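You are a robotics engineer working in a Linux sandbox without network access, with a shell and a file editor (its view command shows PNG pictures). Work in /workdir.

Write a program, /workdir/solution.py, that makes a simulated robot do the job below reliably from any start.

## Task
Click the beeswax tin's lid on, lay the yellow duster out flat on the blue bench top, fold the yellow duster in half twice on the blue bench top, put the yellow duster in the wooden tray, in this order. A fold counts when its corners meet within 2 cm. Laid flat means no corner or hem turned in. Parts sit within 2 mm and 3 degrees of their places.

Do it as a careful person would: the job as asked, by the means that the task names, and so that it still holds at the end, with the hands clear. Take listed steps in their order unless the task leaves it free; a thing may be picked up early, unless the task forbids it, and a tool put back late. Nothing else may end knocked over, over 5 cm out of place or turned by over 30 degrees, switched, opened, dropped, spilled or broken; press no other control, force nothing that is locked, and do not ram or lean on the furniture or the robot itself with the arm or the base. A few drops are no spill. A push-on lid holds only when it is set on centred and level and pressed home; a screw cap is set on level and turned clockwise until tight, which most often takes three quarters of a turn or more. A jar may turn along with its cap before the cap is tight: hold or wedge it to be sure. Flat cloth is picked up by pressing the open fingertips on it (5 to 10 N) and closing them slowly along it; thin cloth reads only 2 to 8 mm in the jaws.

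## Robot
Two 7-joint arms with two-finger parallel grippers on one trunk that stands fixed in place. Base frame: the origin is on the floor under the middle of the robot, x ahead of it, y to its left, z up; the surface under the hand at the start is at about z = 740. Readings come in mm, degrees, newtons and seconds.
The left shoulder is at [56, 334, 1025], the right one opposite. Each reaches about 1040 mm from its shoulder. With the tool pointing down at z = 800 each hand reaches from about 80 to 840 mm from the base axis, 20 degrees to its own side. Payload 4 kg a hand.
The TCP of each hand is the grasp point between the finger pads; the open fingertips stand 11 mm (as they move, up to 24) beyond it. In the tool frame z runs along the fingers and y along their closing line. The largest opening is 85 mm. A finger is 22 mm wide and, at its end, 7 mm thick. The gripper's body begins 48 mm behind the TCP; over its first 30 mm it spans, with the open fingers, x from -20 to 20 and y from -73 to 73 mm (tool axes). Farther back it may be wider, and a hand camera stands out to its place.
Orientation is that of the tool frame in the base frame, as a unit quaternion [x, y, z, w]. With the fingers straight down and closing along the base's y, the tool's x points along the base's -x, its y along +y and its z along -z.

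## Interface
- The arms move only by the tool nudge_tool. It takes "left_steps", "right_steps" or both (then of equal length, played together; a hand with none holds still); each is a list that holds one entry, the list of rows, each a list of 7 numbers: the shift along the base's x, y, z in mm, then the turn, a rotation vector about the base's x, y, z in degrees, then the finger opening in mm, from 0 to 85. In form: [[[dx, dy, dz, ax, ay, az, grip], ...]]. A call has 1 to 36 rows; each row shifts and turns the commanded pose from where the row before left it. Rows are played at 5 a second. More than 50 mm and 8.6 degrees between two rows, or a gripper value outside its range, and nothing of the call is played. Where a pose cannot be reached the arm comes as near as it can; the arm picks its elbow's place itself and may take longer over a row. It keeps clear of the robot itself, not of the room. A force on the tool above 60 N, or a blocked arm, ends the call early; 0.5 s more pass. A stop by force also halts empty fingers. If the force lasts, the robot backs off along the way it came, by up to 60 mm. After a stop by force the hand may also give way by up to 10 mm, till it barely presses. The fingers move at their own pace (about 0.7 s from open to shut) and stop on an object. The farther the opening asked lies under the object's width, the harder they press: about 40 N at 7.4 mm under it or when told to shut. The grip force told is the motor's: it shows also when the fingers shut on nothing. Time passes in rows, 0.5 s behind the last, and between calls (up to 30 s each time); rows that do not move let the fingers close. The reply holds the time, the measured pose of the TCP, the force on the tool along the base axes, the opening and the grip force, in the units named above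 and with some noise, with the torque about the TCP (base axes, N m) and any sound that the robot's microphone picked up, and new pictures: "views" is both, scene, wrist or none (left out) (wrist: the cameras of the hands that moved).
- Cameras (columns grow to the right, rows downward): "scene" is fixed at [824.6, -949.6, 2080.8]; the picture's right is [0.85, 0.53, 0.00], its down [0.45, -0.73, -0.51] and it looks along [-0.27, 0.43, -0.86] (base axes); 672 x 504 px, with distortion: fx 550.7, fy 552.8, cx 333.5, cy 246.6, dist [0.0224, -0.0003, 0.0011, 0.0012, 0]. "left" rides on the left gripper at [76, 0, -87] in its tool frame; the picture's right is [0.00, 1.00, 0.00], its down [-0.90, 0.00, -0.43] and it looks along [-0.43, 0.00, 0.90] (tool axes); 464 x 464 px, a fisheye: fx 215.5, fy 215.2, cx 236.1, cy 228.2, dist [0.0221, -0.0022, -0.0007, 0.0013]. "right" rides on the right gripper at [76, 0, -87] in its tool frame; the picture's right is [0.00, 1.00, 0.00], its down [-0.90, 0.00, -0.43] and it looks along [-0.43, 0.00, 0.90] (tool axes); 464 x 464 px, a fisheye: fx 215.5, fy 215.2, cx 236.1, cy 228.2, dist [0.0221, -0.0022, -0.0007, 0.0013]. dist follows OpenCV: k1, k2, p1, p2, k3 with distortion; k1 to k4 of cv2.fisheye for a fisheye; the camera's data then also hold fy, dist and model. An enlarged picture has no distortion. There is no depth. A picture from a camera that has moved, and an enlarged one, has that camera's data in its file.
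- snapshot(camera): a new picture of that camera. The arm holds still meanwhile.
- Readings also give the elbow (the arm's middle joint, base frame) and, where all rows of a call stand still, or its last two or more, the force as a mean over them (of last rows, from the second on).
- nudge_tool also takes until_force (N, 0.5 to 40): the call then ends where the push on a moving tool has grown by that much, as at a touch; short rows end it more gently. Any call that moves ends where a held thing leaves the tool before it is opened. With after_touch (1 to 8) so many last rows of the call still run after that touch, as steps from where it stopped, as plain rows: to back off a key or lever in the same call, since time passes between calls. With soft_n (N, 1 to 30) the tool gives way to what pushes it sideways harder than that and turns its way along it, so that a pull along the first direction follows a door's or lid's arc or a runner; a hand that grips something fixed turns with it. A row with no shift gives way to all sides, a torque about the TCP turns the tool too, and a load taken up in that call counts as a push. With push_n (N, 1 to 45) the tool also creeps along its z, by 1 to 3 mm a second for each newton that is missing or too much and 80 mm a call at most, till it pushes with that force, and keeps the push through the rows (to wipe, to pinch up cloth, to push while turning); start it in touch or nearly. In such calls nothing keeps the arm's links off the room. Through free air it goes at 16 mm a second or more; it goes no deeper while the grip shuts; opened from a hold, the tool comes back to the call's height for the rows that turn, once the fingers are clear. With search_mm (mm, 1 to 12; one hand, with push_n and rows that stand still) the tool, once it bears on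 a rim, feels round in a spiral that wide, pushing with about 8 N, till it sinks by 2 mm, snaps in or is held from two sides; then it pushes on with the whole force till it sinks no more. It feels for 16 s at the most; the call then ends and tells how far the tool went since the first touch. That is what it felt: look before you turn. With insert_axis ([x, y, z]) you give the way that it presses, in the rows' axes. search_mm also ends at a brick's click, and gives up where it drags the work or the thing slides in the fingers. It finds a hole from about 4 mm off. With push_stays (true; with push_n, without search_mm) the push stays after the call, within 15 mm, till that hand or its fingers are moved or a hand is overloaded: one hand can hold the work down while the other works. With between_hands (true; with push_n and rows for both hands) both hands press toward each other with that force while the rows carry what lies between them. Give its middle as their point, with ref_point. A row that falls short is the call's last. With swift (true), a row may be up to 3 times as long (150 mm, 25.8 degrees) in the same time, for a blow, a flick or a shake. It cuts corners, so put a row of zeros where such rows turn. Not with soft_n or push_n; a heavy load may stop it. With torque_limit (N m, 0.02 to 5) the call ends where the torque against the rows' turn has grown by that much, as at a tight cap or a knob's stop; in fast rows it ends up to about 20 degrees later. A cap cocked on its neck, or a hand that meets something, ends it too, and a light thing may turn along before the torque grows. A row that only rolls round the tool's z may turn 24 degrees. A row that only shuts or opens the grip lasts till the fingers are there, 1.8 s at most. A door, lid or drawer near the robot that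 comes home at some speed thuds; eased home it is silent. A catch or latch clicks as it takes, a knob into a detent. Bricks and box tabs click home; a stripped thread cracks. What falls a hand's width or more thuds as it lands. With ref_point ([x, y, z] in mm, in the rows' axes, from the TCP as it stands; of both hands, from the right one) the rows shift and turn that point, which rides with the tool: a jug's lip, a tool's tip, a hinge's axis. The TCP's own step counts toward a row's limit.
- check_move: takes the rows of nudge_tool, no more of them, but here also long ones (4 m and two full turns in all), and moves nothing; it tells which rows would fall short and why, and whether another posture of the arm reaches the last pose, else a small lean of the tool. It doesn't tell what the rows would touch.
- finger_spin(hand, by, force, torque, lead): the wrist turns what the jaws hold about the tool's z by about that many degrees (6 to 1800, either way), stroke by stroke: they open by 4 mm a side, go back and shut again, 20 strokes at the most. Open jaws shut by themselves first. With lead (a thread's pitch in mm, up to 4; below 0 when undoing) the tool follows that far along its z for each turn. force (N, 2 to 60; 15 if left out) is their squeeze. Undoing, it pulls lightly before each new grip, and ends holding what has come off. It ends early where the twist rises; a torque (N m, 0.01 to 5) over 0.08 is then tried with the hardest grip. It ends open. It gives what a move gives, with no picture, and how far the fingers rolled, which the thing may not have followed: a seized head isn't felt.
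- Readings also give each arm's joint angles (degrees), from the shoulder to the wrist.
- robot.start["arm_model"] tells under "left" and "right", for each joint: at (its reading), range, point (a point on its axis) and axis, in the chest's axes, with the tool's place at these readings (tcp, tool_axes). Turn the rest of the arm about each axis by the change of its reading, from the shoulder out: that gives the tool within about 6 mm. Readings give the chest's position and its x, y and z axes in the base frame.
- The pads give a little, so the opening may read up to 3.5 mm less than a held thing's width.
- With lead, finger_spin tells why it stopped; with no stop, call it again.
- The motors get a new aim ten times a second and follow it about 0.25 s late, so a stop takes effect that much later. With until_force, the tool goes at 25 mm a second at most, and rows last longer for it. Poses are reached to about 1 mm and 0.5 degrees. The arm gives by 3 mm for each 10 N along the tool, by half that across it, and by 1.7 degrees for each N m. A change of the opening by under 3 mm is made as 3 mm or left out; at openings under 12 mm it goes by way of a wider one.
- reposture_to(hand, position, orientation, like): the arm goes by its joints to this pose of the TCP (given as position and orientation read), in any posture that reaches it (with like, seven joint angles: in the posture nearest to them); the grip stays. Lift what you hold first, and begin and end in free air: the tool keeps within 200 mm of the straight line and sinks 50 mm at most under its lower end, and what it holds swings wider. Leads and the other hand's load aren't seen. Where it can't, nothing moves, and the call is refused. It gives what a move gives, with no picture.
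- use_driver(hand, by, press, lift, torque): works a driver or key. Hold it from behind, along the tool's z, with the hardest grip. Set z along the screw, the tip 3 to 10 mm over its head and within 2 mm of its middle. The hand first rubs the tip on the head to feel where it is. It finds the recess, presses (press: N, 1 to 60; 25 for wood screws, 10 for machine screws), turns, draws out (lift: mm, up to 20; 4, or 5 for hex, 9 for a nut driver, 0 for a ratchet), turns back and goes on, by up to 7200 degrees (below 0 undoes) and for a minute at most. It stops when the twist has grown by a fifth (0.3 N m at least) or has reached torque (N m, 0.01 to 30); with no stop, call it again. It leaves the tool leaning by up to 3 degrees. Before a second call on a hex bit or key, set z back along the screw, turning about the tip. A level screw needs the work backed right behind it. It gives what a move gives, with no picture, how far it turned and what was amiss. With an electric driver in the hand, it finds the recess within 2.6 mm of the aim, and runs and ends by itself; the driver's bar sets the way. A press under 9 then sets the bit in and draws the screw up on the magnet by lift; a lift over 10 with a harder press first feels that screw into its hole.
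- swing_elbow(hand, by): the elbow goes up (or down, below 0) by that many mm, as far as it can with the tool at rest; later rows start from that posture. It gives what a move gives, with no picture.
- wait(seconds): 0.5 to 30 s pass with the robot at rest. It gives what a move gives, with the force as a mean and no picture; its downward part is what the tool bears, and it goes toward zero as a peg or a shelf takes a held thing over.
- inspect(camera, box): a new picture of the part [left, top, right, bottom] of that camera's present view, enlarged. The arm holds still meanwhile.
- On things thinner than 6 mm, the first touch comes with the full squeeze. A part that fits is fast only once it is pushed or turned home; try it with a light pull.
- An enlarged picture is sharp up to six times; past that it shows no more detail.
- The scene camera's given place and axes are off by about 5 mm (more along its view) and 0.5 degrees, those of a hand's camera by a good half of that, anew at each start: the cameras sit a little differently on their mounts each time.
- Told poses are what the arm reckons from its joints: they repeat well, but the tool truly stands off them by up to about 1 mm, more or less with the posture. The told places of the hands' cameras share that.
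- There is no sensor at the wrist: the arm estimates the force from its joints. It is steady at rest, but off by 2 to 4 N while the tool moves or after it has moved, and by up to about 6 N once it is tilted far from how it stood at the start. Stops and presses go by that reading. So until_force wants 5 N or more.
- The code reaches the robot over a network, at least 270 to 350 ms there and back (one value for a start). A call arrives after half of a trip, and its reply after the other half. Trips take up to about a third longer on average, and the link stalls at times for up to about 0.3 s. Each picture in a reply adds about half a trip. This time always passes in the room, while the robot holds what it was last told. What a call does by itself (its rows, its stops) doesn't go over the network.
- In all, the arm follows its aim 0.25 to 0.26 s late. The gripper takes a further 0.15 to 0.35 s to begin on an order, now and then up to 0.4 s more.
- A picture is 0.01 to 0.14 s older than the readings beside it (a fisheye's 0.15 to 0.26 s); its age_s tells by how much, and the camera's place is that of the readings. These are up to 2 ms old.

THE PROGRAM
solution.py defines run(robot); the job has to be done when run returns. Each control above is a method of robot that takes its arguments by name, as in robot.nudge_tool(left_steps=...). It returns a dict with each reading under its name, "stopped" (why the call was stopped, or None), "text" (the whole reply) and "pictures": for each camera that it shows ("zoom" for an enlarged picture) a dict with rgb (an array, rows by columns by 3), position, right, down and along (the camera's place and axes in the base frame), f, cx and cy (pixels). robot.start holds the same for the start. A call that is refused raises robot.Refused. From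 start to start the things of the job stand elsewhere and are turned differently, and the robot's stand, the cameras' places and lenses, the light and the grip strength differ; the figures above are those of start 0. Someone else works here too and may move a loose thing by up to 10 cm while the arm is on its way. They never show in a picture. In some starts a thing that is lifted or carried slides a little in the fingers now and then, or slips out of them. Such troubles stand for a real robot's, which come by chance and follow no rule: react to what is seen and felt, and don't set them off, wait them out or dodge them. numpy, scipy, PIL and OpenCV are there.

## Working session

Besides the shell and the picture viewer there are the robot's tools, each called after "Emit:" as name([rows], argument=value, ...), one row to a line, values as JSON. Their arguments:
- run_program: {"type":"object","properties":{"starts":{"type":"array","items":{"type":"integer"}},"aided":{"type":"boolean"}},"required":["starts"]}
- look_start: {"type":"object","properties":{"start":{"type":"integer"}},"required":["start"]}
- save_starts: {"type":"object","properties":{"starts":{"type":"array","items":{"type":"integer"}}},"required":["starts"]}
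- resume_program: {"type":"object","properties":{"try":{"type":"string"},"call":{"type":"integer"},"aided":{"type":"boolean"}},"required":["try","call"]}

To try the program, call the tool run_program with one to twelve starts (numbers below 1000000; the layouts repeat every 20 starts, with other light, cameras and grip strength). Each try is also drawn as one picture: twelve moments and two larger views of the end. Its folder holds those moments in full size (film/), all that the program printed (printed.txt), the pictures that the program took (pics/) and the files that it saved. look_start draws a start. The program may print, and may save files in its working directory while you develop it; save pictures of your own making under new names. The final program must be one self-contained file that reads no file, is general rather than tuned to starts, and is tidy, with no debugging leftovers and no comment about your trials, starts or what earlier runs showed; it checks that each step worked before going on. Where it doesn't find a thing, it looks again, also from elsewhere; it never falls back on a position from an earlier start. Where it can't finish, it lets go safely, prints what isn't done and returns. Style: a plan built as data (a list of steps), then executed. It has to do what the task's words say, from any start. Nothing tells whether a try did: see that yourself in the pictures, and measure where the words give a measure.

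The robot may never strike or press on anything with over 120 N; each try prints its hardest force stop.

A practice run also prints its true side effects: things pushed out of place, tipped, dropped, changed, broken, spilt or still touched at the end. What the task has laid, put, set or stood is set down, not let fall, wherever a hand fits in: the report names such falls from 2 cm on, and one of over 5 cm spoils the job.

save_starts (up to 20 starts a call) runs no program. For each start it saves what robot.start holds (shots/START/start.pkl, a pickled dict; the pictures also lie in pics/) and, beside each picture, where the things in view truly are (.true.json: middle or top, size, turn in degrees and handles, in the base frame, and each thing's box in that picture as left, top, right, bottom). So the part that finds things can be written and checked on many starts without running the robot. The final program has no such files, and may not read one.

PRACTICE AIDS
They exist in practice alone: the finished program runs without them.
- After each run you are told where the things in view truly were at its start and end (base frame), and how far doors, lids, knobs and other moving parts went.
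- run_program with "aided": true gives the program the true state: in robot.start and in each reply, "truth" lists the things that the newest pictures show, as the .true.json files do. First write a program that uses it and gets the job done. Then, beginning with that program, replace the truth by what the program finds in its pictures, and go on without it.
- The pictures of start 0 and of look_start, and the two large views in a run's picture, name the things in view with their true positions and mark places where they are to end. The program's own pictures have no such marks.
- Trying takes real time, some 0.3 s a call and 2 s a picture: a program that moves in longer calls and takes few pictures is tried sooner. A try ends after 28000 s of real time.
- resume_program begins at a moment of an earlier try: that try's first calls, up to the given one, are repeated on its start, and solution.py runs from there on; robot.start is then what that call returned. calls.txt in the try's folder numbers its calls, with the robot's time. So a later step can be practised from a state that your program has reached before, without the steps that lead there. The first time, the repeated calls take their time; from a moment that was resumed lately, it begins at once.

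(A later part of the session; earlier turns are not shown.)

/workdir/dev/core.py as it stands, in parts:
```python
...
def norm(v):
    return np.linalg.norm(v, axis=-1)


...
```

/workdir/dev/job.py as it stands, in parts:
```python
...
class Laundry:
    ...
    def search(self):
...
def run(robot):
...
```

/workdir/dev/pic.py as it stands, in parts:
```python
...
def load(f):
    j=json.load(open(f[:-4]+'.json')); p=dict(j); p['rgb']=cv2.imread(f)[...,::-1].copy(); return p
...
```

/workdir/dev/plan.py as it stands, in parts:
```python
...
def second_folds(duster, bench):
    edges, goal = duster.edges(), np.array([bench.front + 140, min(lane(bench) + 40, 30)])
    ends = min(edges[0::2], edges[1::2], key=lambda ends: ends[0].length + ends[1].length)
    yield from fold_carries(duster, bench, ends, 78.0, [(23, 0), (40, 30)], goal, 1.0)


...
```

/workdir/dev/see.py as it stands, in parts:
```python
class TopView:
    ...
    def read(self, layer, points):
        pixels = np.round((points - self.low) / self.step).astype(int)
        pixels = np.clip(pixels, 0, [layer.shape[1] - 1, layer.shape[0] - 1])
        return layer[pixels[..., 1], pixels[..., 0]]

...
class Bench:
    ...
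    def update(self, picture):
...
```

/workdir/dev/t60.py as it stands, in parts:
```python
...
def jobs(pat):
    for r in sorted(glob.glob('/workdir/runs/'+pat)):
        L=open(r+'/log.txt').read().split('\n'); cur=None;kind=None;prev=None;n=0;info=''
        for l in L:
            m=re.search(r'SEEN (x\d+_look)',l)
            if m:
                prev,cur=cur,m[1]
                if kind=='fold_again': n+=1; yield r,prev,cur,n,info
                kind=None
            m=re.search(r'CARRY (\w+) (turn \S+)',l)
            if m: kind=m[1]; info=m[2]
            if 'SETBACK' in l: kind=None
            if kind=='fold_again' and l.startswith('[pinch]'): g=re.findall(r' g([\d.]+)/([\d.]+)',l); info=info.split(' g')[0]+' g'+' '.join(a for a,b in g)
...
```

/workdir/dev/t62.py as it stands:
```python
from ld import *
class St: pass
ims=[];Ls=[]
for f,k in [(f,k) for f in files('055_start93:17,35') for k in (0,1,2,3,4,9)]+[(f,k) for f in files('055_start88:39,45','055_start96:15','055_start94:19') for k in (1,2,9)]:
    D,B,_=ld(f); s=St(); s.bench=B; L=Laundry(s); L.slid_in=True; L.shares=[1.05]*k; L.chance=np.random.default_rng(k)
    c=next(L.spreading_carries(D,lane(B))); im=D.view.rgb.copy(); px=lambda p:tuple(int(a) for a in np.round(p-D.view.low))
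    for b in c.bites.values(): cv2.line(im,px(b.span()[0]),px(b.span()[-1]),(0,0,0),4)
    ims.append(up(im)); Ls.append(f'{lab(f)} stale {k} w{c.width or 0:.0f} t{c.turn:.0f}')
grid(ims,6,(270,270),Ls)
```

View /workdir/runs/056_start110/film.png

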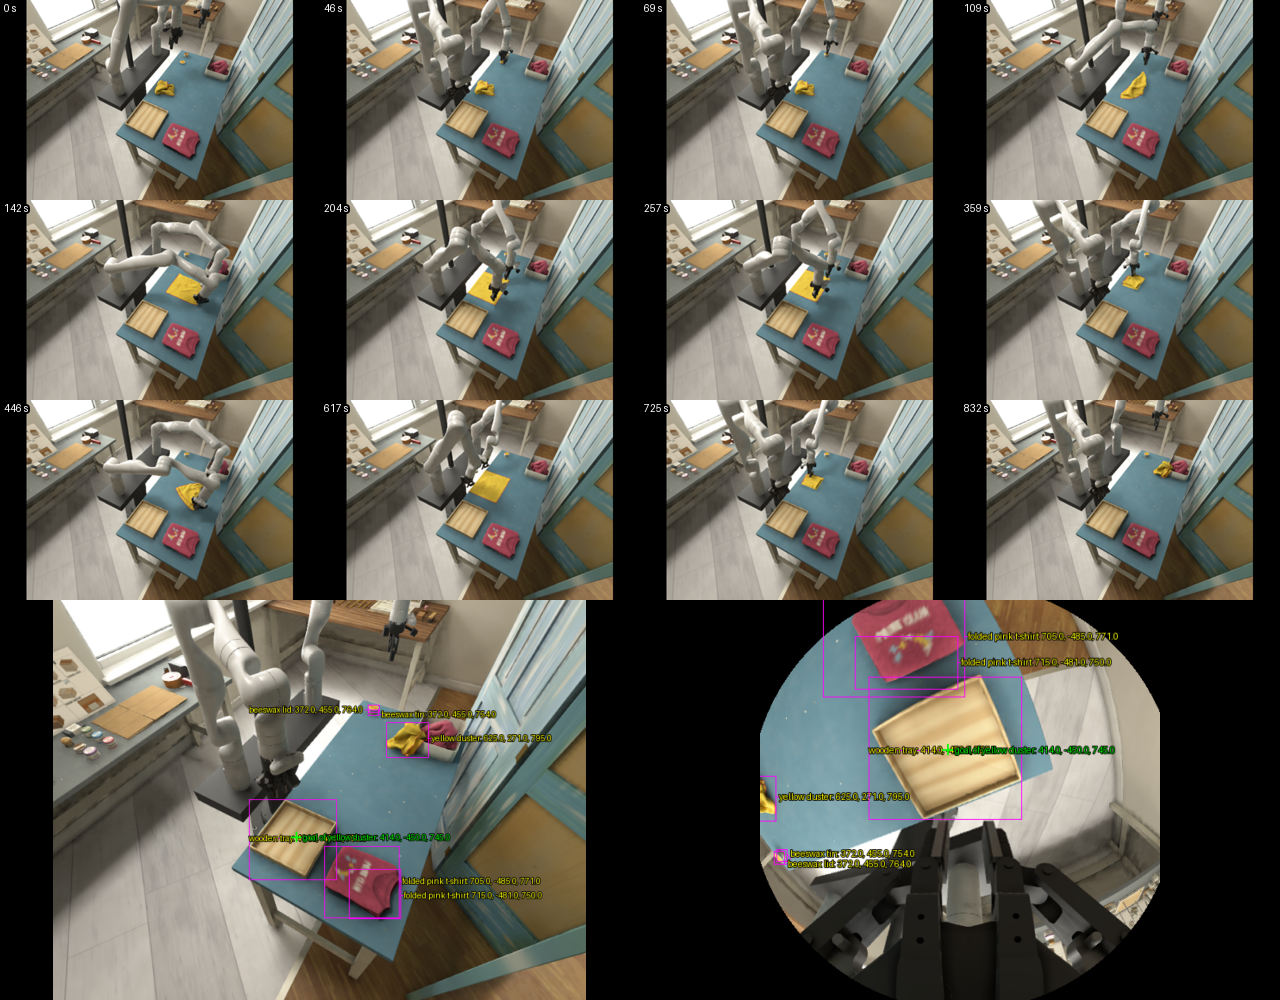

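```bash
cd /workdir/dev; awk '/SEEN x021/,0' /workdir/runs/056_start110/log.txt | cut -c1-190 | grep -v "^\[view_from" | head -24; echo; grep -c "left the tool" /workdir/runs/056_start*/log.txt | sed 's/.*start//; s/\/log.txt//' | tr '\n' ' '; echo; grep -i -h "thud" /workdir/runs/056_start*/log.txt | sort | uniq -c | head; cat > t63.py <<'E'
import re,glob,collections,numpy as np
R=collections.defaultdict(list)
for r in sorted(glob.glob('/workdir/runs/05[56]_start*')):
    S=[]
    for l in open(r+'/log.txt'):
        m=re.search(r'SEEN x(\d+)_look #\d+ area ([\d.]+) hemmed ([\d.]+) .* flat (\d).*\] \[(.*)\]',l)
        if m: S.append(dict(a=float(m[2]),h=float(m[3]),c=np.array(m[5].split(),float).reshape(4,2).mean(0)))
        m=re.search(r'WORST .*array\(\[(.*?),(.*?)\].*shortfall ([\d.]+)',l)
        if m: S[-1].update(w=np.array([float(m[1]),float(m[2])]),s=float(m[3]))
        if 'CARRY spread' in l: S[-1]['b']=np.array([x.split() for x in re.findall(r'bite \[(.*?)\]',l)],float)
    for p,q in zip(S,S[2:]):
        if p['a']>1.0 and p['h']>.92 and p.get('s',0)>21 and len(p.get('b',[]))==2 and q['a']>.9 and 's' in q:
            d=p['b'].mean(0)-p['c']; hold='side' if abs(d[1])>abs(d[0]) else 'far' if d[0]>0 else 'near'
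            R[('corner far' if p['w'][0]>p['c'][0] else 'corner near',hold,'held' if np.linalg.norm(p['b']-p['w'],axis=1).min()<130 else 'free')].append(f"{p['s']:.0f}>{q['s']:.0f}")
for k in sorted(R): print(k,' '.join(R[k]))
E
python3 t63.py
```

```text
   SEEN x021_look #422 area 0.31 hemmed 0.28 flaps [55] flat 0 once 0 twice 0 [304.1  64.7 308.8 132.1] [ 679.8 -189.4  744.4 -192.5  740.9  116.2  609.2  106.4]
   SPREAD [(56, -73), (63, 74)] 121
   check: every row is in reach
   CARRY spread turn 119 width 0 left bite [645.8  76.6] az -44 yaw -134 lean [-0. -0.] -> [ 480. -170.  754.] yaw -15;
[press_on] t=799.8 #424 real=9673 l:[632.2, 89.9, 800.4] F[-1.1, 0.0, 0.7] T[-0.12, -0.24, -0.17] g40.5/0.0 r:[399.5, -479.7, 1053.6] F[1.3, 0.0, 0.4] T[0.01, 0.12, -0.13] g23.2/0.0 [  0  70
[press_on] t=802.3 #425 real=9676 l:[631.8, 90.8, 765.0] F[0.2, -0.6, 2.0] T[-0.08, 0.12, 0.01] g40.5/0.2 r:[399.5, -479.7, 1053.7] F[1.3, -0.1, 0.4] T[0.03, 0.13, -0.13] g23.2/0.1 [  0  73 
[press_on] t=804.2 #426 real=9681 l:[631.9, 90.7, 764.6] F[-1.2, -0.1, 6.7] T[-0.15, -0.04, -0.02] g40.7/0.3 r:[399.3, -479.7, 1053.7] F[1.3, -0.1, 0.5] T[0.02, 0.13, -0.12] g23.2/0.0 [  0  
[pinch] t=806.3 #427 real=9689 l:[645.9, 77.6, 766.6] F[-0.9, 1.9, 8.7] T[-0.09, 0.18, -0.09] g1.5/27.4 r:[399.3, -479.7, 1053.8] F[1.3, 0.1, 0.6] T[0.0, 0.13, -0.13] g23.2/0.1 [  2  74 -61 
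[pinch] t=807.6 #428 real=9696 l:[645.7, 77.4, 768.1] F[0.1, 1.7, 1.0] T[-0.4, 0.18, -0.18] g1.3/26.4 r:[399.5, -479.7, 1053.7] F[1.5, 0.2, 0.6] T[-0.02, 0.15, -0.12] g23.2/0.0 [  2  74 -61 
   LAY other
[follow] t=812.5 #429 real=9715 l:[588.6, 290.9, 1234.5] F[1.8, 0.9, 2.3] T[-0.01, 0.46, -0.17] g0.0/17.6 r:[399.5, -480.0, 1053.5] F[0.5, 0.6, 0.0] T[-0.12, 0.0, -0.09] g23.2/0.1 [-55   6 -
     > stopped in row 22 (left hand): the held thing left the tool; the commanded pose is now the measured one
[follow] t=817.8 #430 real=9723 l:[475.3, -177.6, 775.6] F[0.7, 0.7, 1.3] T[-0.04, 0.12, -0.21] g0.0/17.9 r:[399.3, -480.1, 1053.6] F[0.3, 0.5, 0.4] T[-0.12, -0.06, -0.05] g23.2/0.0 [ 50  74
[set_down] t=819.5 #431 real=9724 l:[476.0, -176.9, 775.3] F[0.9, -0.1, 2.8] T[-0.09, 0.16, -0.11] g20.0/0.1 r:[399.4, -479.9, 1053.6] F[0.4, 0.5, 0.3] T[-0.12, -0.05, -0.06] g23.2/0.0 [ 50 
[set_down] t=820.9 #432 real=9726 l:[467.1, -209.6, 784.7] F[-0.4, 1.4, 2.9] T[-0.37, 0.19, -0.28] g20.0/0.1 r:[399.4, -479.9, 1053.6] F[0.4, 0.5, 0.3] T[-0.13, -0.04, -0.06] g23.2/0.0 [ 56 
[set_down] t=822.4 #433 real=9727 l:[465.7, -207.8, 865.0] F[-1.1, 0.1, 2.8] T[0.06, -0.02, -0.29] g20.0/0.1 r:[399.5, -479.9, 1053.5] F[0.3, 0.7, 0.5] T[-0.19, 0.02, -0.08] g23.2/0.1 [ 53  
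   SEEN x022_look #438 area 0.23 hemmed 0.62 flaps [27, 10] flat 0 once 0 twice 0 [164.9 145.7 160.8  93.6] [532.6 235.4 665.8 176.4 718.4 328.4 632.8 366.3]
   SPREAD [(10, -24), (9, 2)] 14
[run] t=831.5 #439 real=9739 l:[399.5, 479.7, 1053.4] F[2.4, -1.6, -0.7] T[0.27, 0.24, -0.06] g85.3/0.1 r:[399.8, -480.2, 1053.3] F[0.0, -0.6, -0.4] T[0.0, 0.0, -0.03] g23.2/0.0 [-62  14 -47

100:0 101:0 102:0 103:0 104:0 105:0 106:0 107:0 108:0 109:2 110:1 111:0 
('corner far', 'far', 'held') 39>16 32>28 45>28 29>34 70>31 28>28 27>27 35>28 32>27
('corner far', 'near', 'free') 55>39 67>69
('corner far', 'side', 'free') 46>45 33>32
('corner far', 'side', 'held') 41>24 44>36 31>18 41>17 76>18 69>50 30>13 53>27 31>32 39>33 44>23 28>29 46>43
('corner near', 'far', 'free') 42>44 36>28 27>21 40>46
('corner near', 'near', 'held') 24>15 55>55 36>38 24>18
('corner near', 'side', 'free') 22>17 28>29 35>19 27>28
('corner near', 'side', 'held') 55>42 38>35 24>16 28>22 34>20 27>14 32>36 28>15 27>18 35>39 34>24 24>27 33>38 38>40 43>39 22>14
```

```bash
cd /workdir/dev; sed -i 's/goal, 1.0)$/goal, 0.5)/' plan.py; ./mk.sh core.py see.py plan.py job.py; for f in core see plan job; do diff old13/$f.py $f.py; done; grep -n "open(\|pickle\|truth\|import os\|debug\|TODO" ../solution.py; python3 t57.py | tail -6; python3 t62.py && echo offline ok; cd /workdir; python3 - <<'E'
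import pickle,glob,numpy as np,solution,re,itertools
S=pickle.load(open(sorted(glob.glob('shots/*/start.pkl'))[0],'rb'))
class Rb:
    class Refused(Exception): pass
    start=S
    def __getattr__(s,n):
        def f(**k): raise s.Refused('refused')
        return f
solution.run(Rb())
for n,c in {101:[[575,-269,750],[571,-268,748],[572,-267,747],[569,-266,746]],103:[[511,-338,759],[506,-324,754],[516,-339,751],[513,-340,758]],107:[[568,-346,746],[566,-346,747],[573,-347,747],[568,-356,750]],89:[[550,-458,755],[553,-449,746],[547,-458,749],[549,-459,749]],91:[[467,-444,748],[468,-442,749],[473,-446,754],[462,-445,746]],95:[[614,-369,747],[611,-375,749],[610,-375,752],[617,-379,747]],96:[[514,-287,749],[520,-287,748],[523,-287,746],[516,-291,753]],98:[[497,-408,747],[489,-407,749],[490,-406,751],[497,-412,746]]}.items():
    print(n,round(max(np.linalg.norm(np.subtract(a,b)) for a,b in itertools.combinations(c,2)),1),end='; ')
print()
for r in sorted(glob.glob('runs/05[56]_start*')):
    L=open(r+'/log.txt').read().split('\n')
    for i,l in enumerate(L):
        if 'left the tool' in l or 'thud' in l: print(r[5:],re.findall(r'^\[\w+\] t=\S+| [lr]:\[.*?\]| g[\d.]+',L[i-1]),l[7:75])
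E
```

```text
45,46c45,46
< PATIENCE = 720.0        # seconds after which an untidy fold is no longer made afresh
< TIME_LIMIT = 800.0      # seconds after which the job is given up
---
> PATIENCE = 4400.0       # seconds after which an untidy fold is no longer made afresh
> TIME_LIMIT = 5000.0     # seconds after which the job is given up
242c242
<     yield from fold_carries(duster, bench, ends, 78.0, [(23, 0), (40, 30)], goal, 1.0)
---
>     yield from fold_carries(duster, bench, ends, 78.0, [(23, 0), (40, 30)], goal, 0.5)
667:    def lies_open(self):
1278:        return duster.lies_open() and (duster.shortfall() < 15.5 + 0.6 * len(self.shares) or self.is_late())
84:007 0.8 0.77 False False
nudge
nudge
reposture left
reposture right
False
offline ok
find the bench: refused
find the bench: refused
find the bench: refused
Not done: find the bench; click the tin's lid on; lay the duster out flat; fold the duster in half; fold the duster in half again; put the duster in the tray; square the duster's corners
101 7.8; 103 18.3; 107 10.8; 89 13.1; 91 13.6; 95 10.4; 96 10.7; 98 10.5; 
055_start88 ['[follow] t=819.7', ' l:[649.5, 118.7, 783.7]', ' g0.0', ' r:[400.1, -479.7, 1053.0]', ' g23.7'] stopped in row 8 (left hand): the held thing left the tool; the comm
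055_start88 ['[follow] t=1149.4', ' l:[347.4, 28.9, 1138.8]', ' g2.8', ' r:[349.3, -190.1, 1139.6]', ' g0.0'] stopped in row 18 (right hand): the held thing left the tool; the co
055_start89 ['[follow] t=734.9', ' l:[439.8, -74.6, 1151.6]', ' g2.8', ' r:[440.1, -260.8, 1154.1]', ' g0.0'] stopped in row 17 (right hand): the held thing left the tool; the co
055_start91 ['[view_from] t=53.2', ' l:[356.6, 149.5, 803.7]', ' g50.4', ' r:[400.3, -479.8, 1052.9]', ' g85.3'] stopped in row 4 (left hand): the held thing left the tool; the comm
055_start92 ['[pinch] t=1770.3', ' l:[399.5, 481.2, 1053.3]', ' g85.2', ' r:[482.8, 9.2, 771.0]', ' g4.5'] stopped in row 1 (right hand): the held thing left the tool; the com
055_start95 ['[pinch] t=408.0', ' l:[694.3, -31.6, 766.0]', ' g2.4', ' r:[420.2, -39.9, 765.6]', ' g2.7'] stopped in row 6 (left hand): the held thing left the tool; the comm
056_start109 ['[view_from] t=46.9', ' l:[386.3, 135.6, 806.1]', ' g50.5', ' r:[399.8, -480.0, 1052.3]', ' g85.2'] stopped in row 3 (left hand): the held thing left the tool; the comm
056_start109 ['[stretch] t=146.9', ' l:[429.1, -31.2, 1128.4]', ' g0.0', ' r:[427.2, -293.6, 1129.1]', ' g2.8'] stopped in row 4 (left hand): the held thing left the tool; the comm
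056_start110 ['[follow] t=812.5', ' l:[588.6, 290.9, 1234.5]', ' g0.0', ' r:[399.5, -480.0, 1053.5]', ' g23.2'] stopped in row 22 (left hand): the held thing left the tool; the com
```

View /workdir/runs/056_start103/film.png

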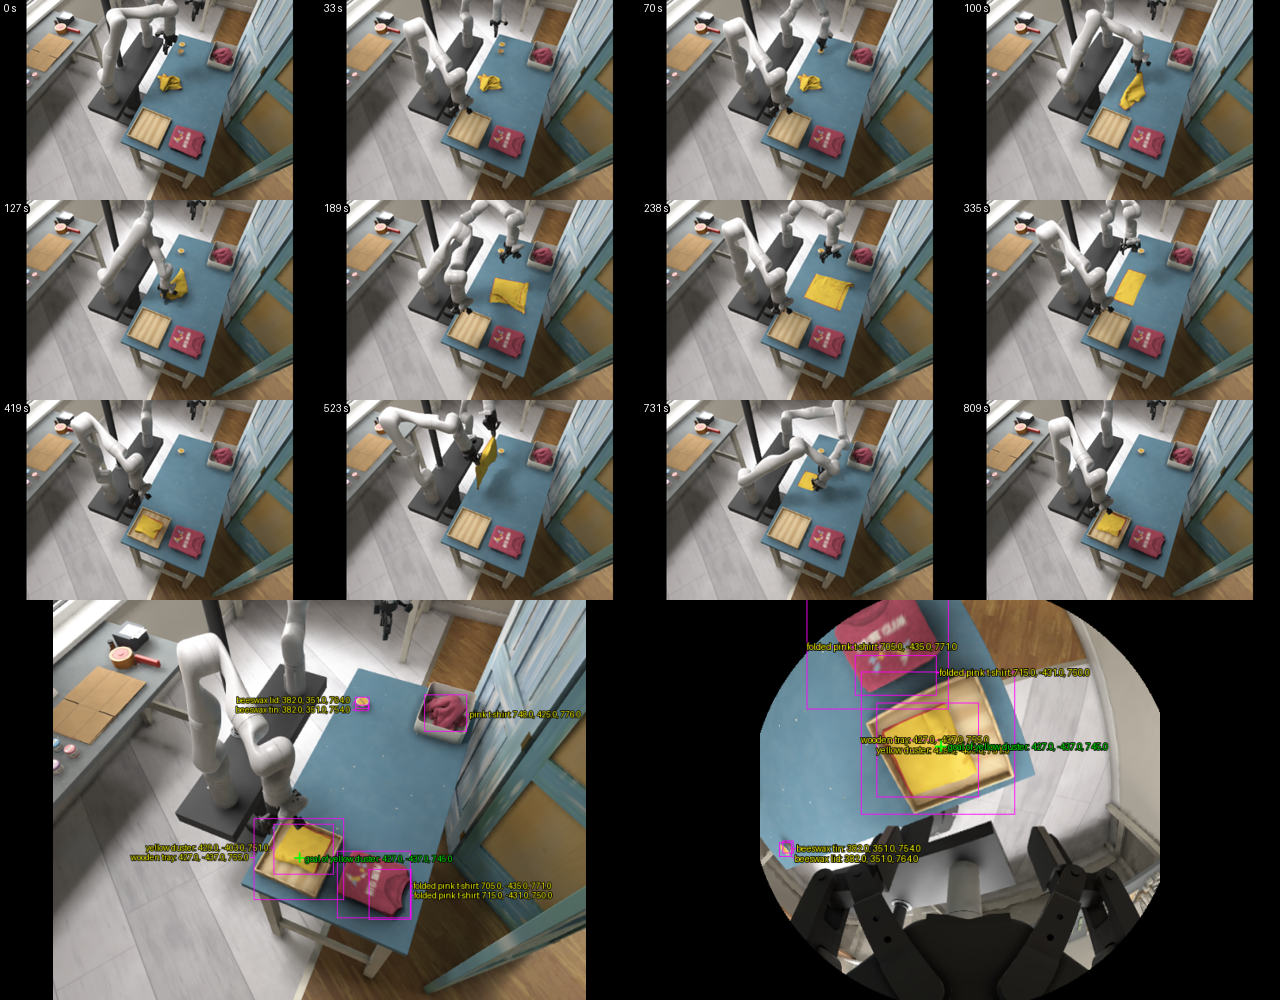

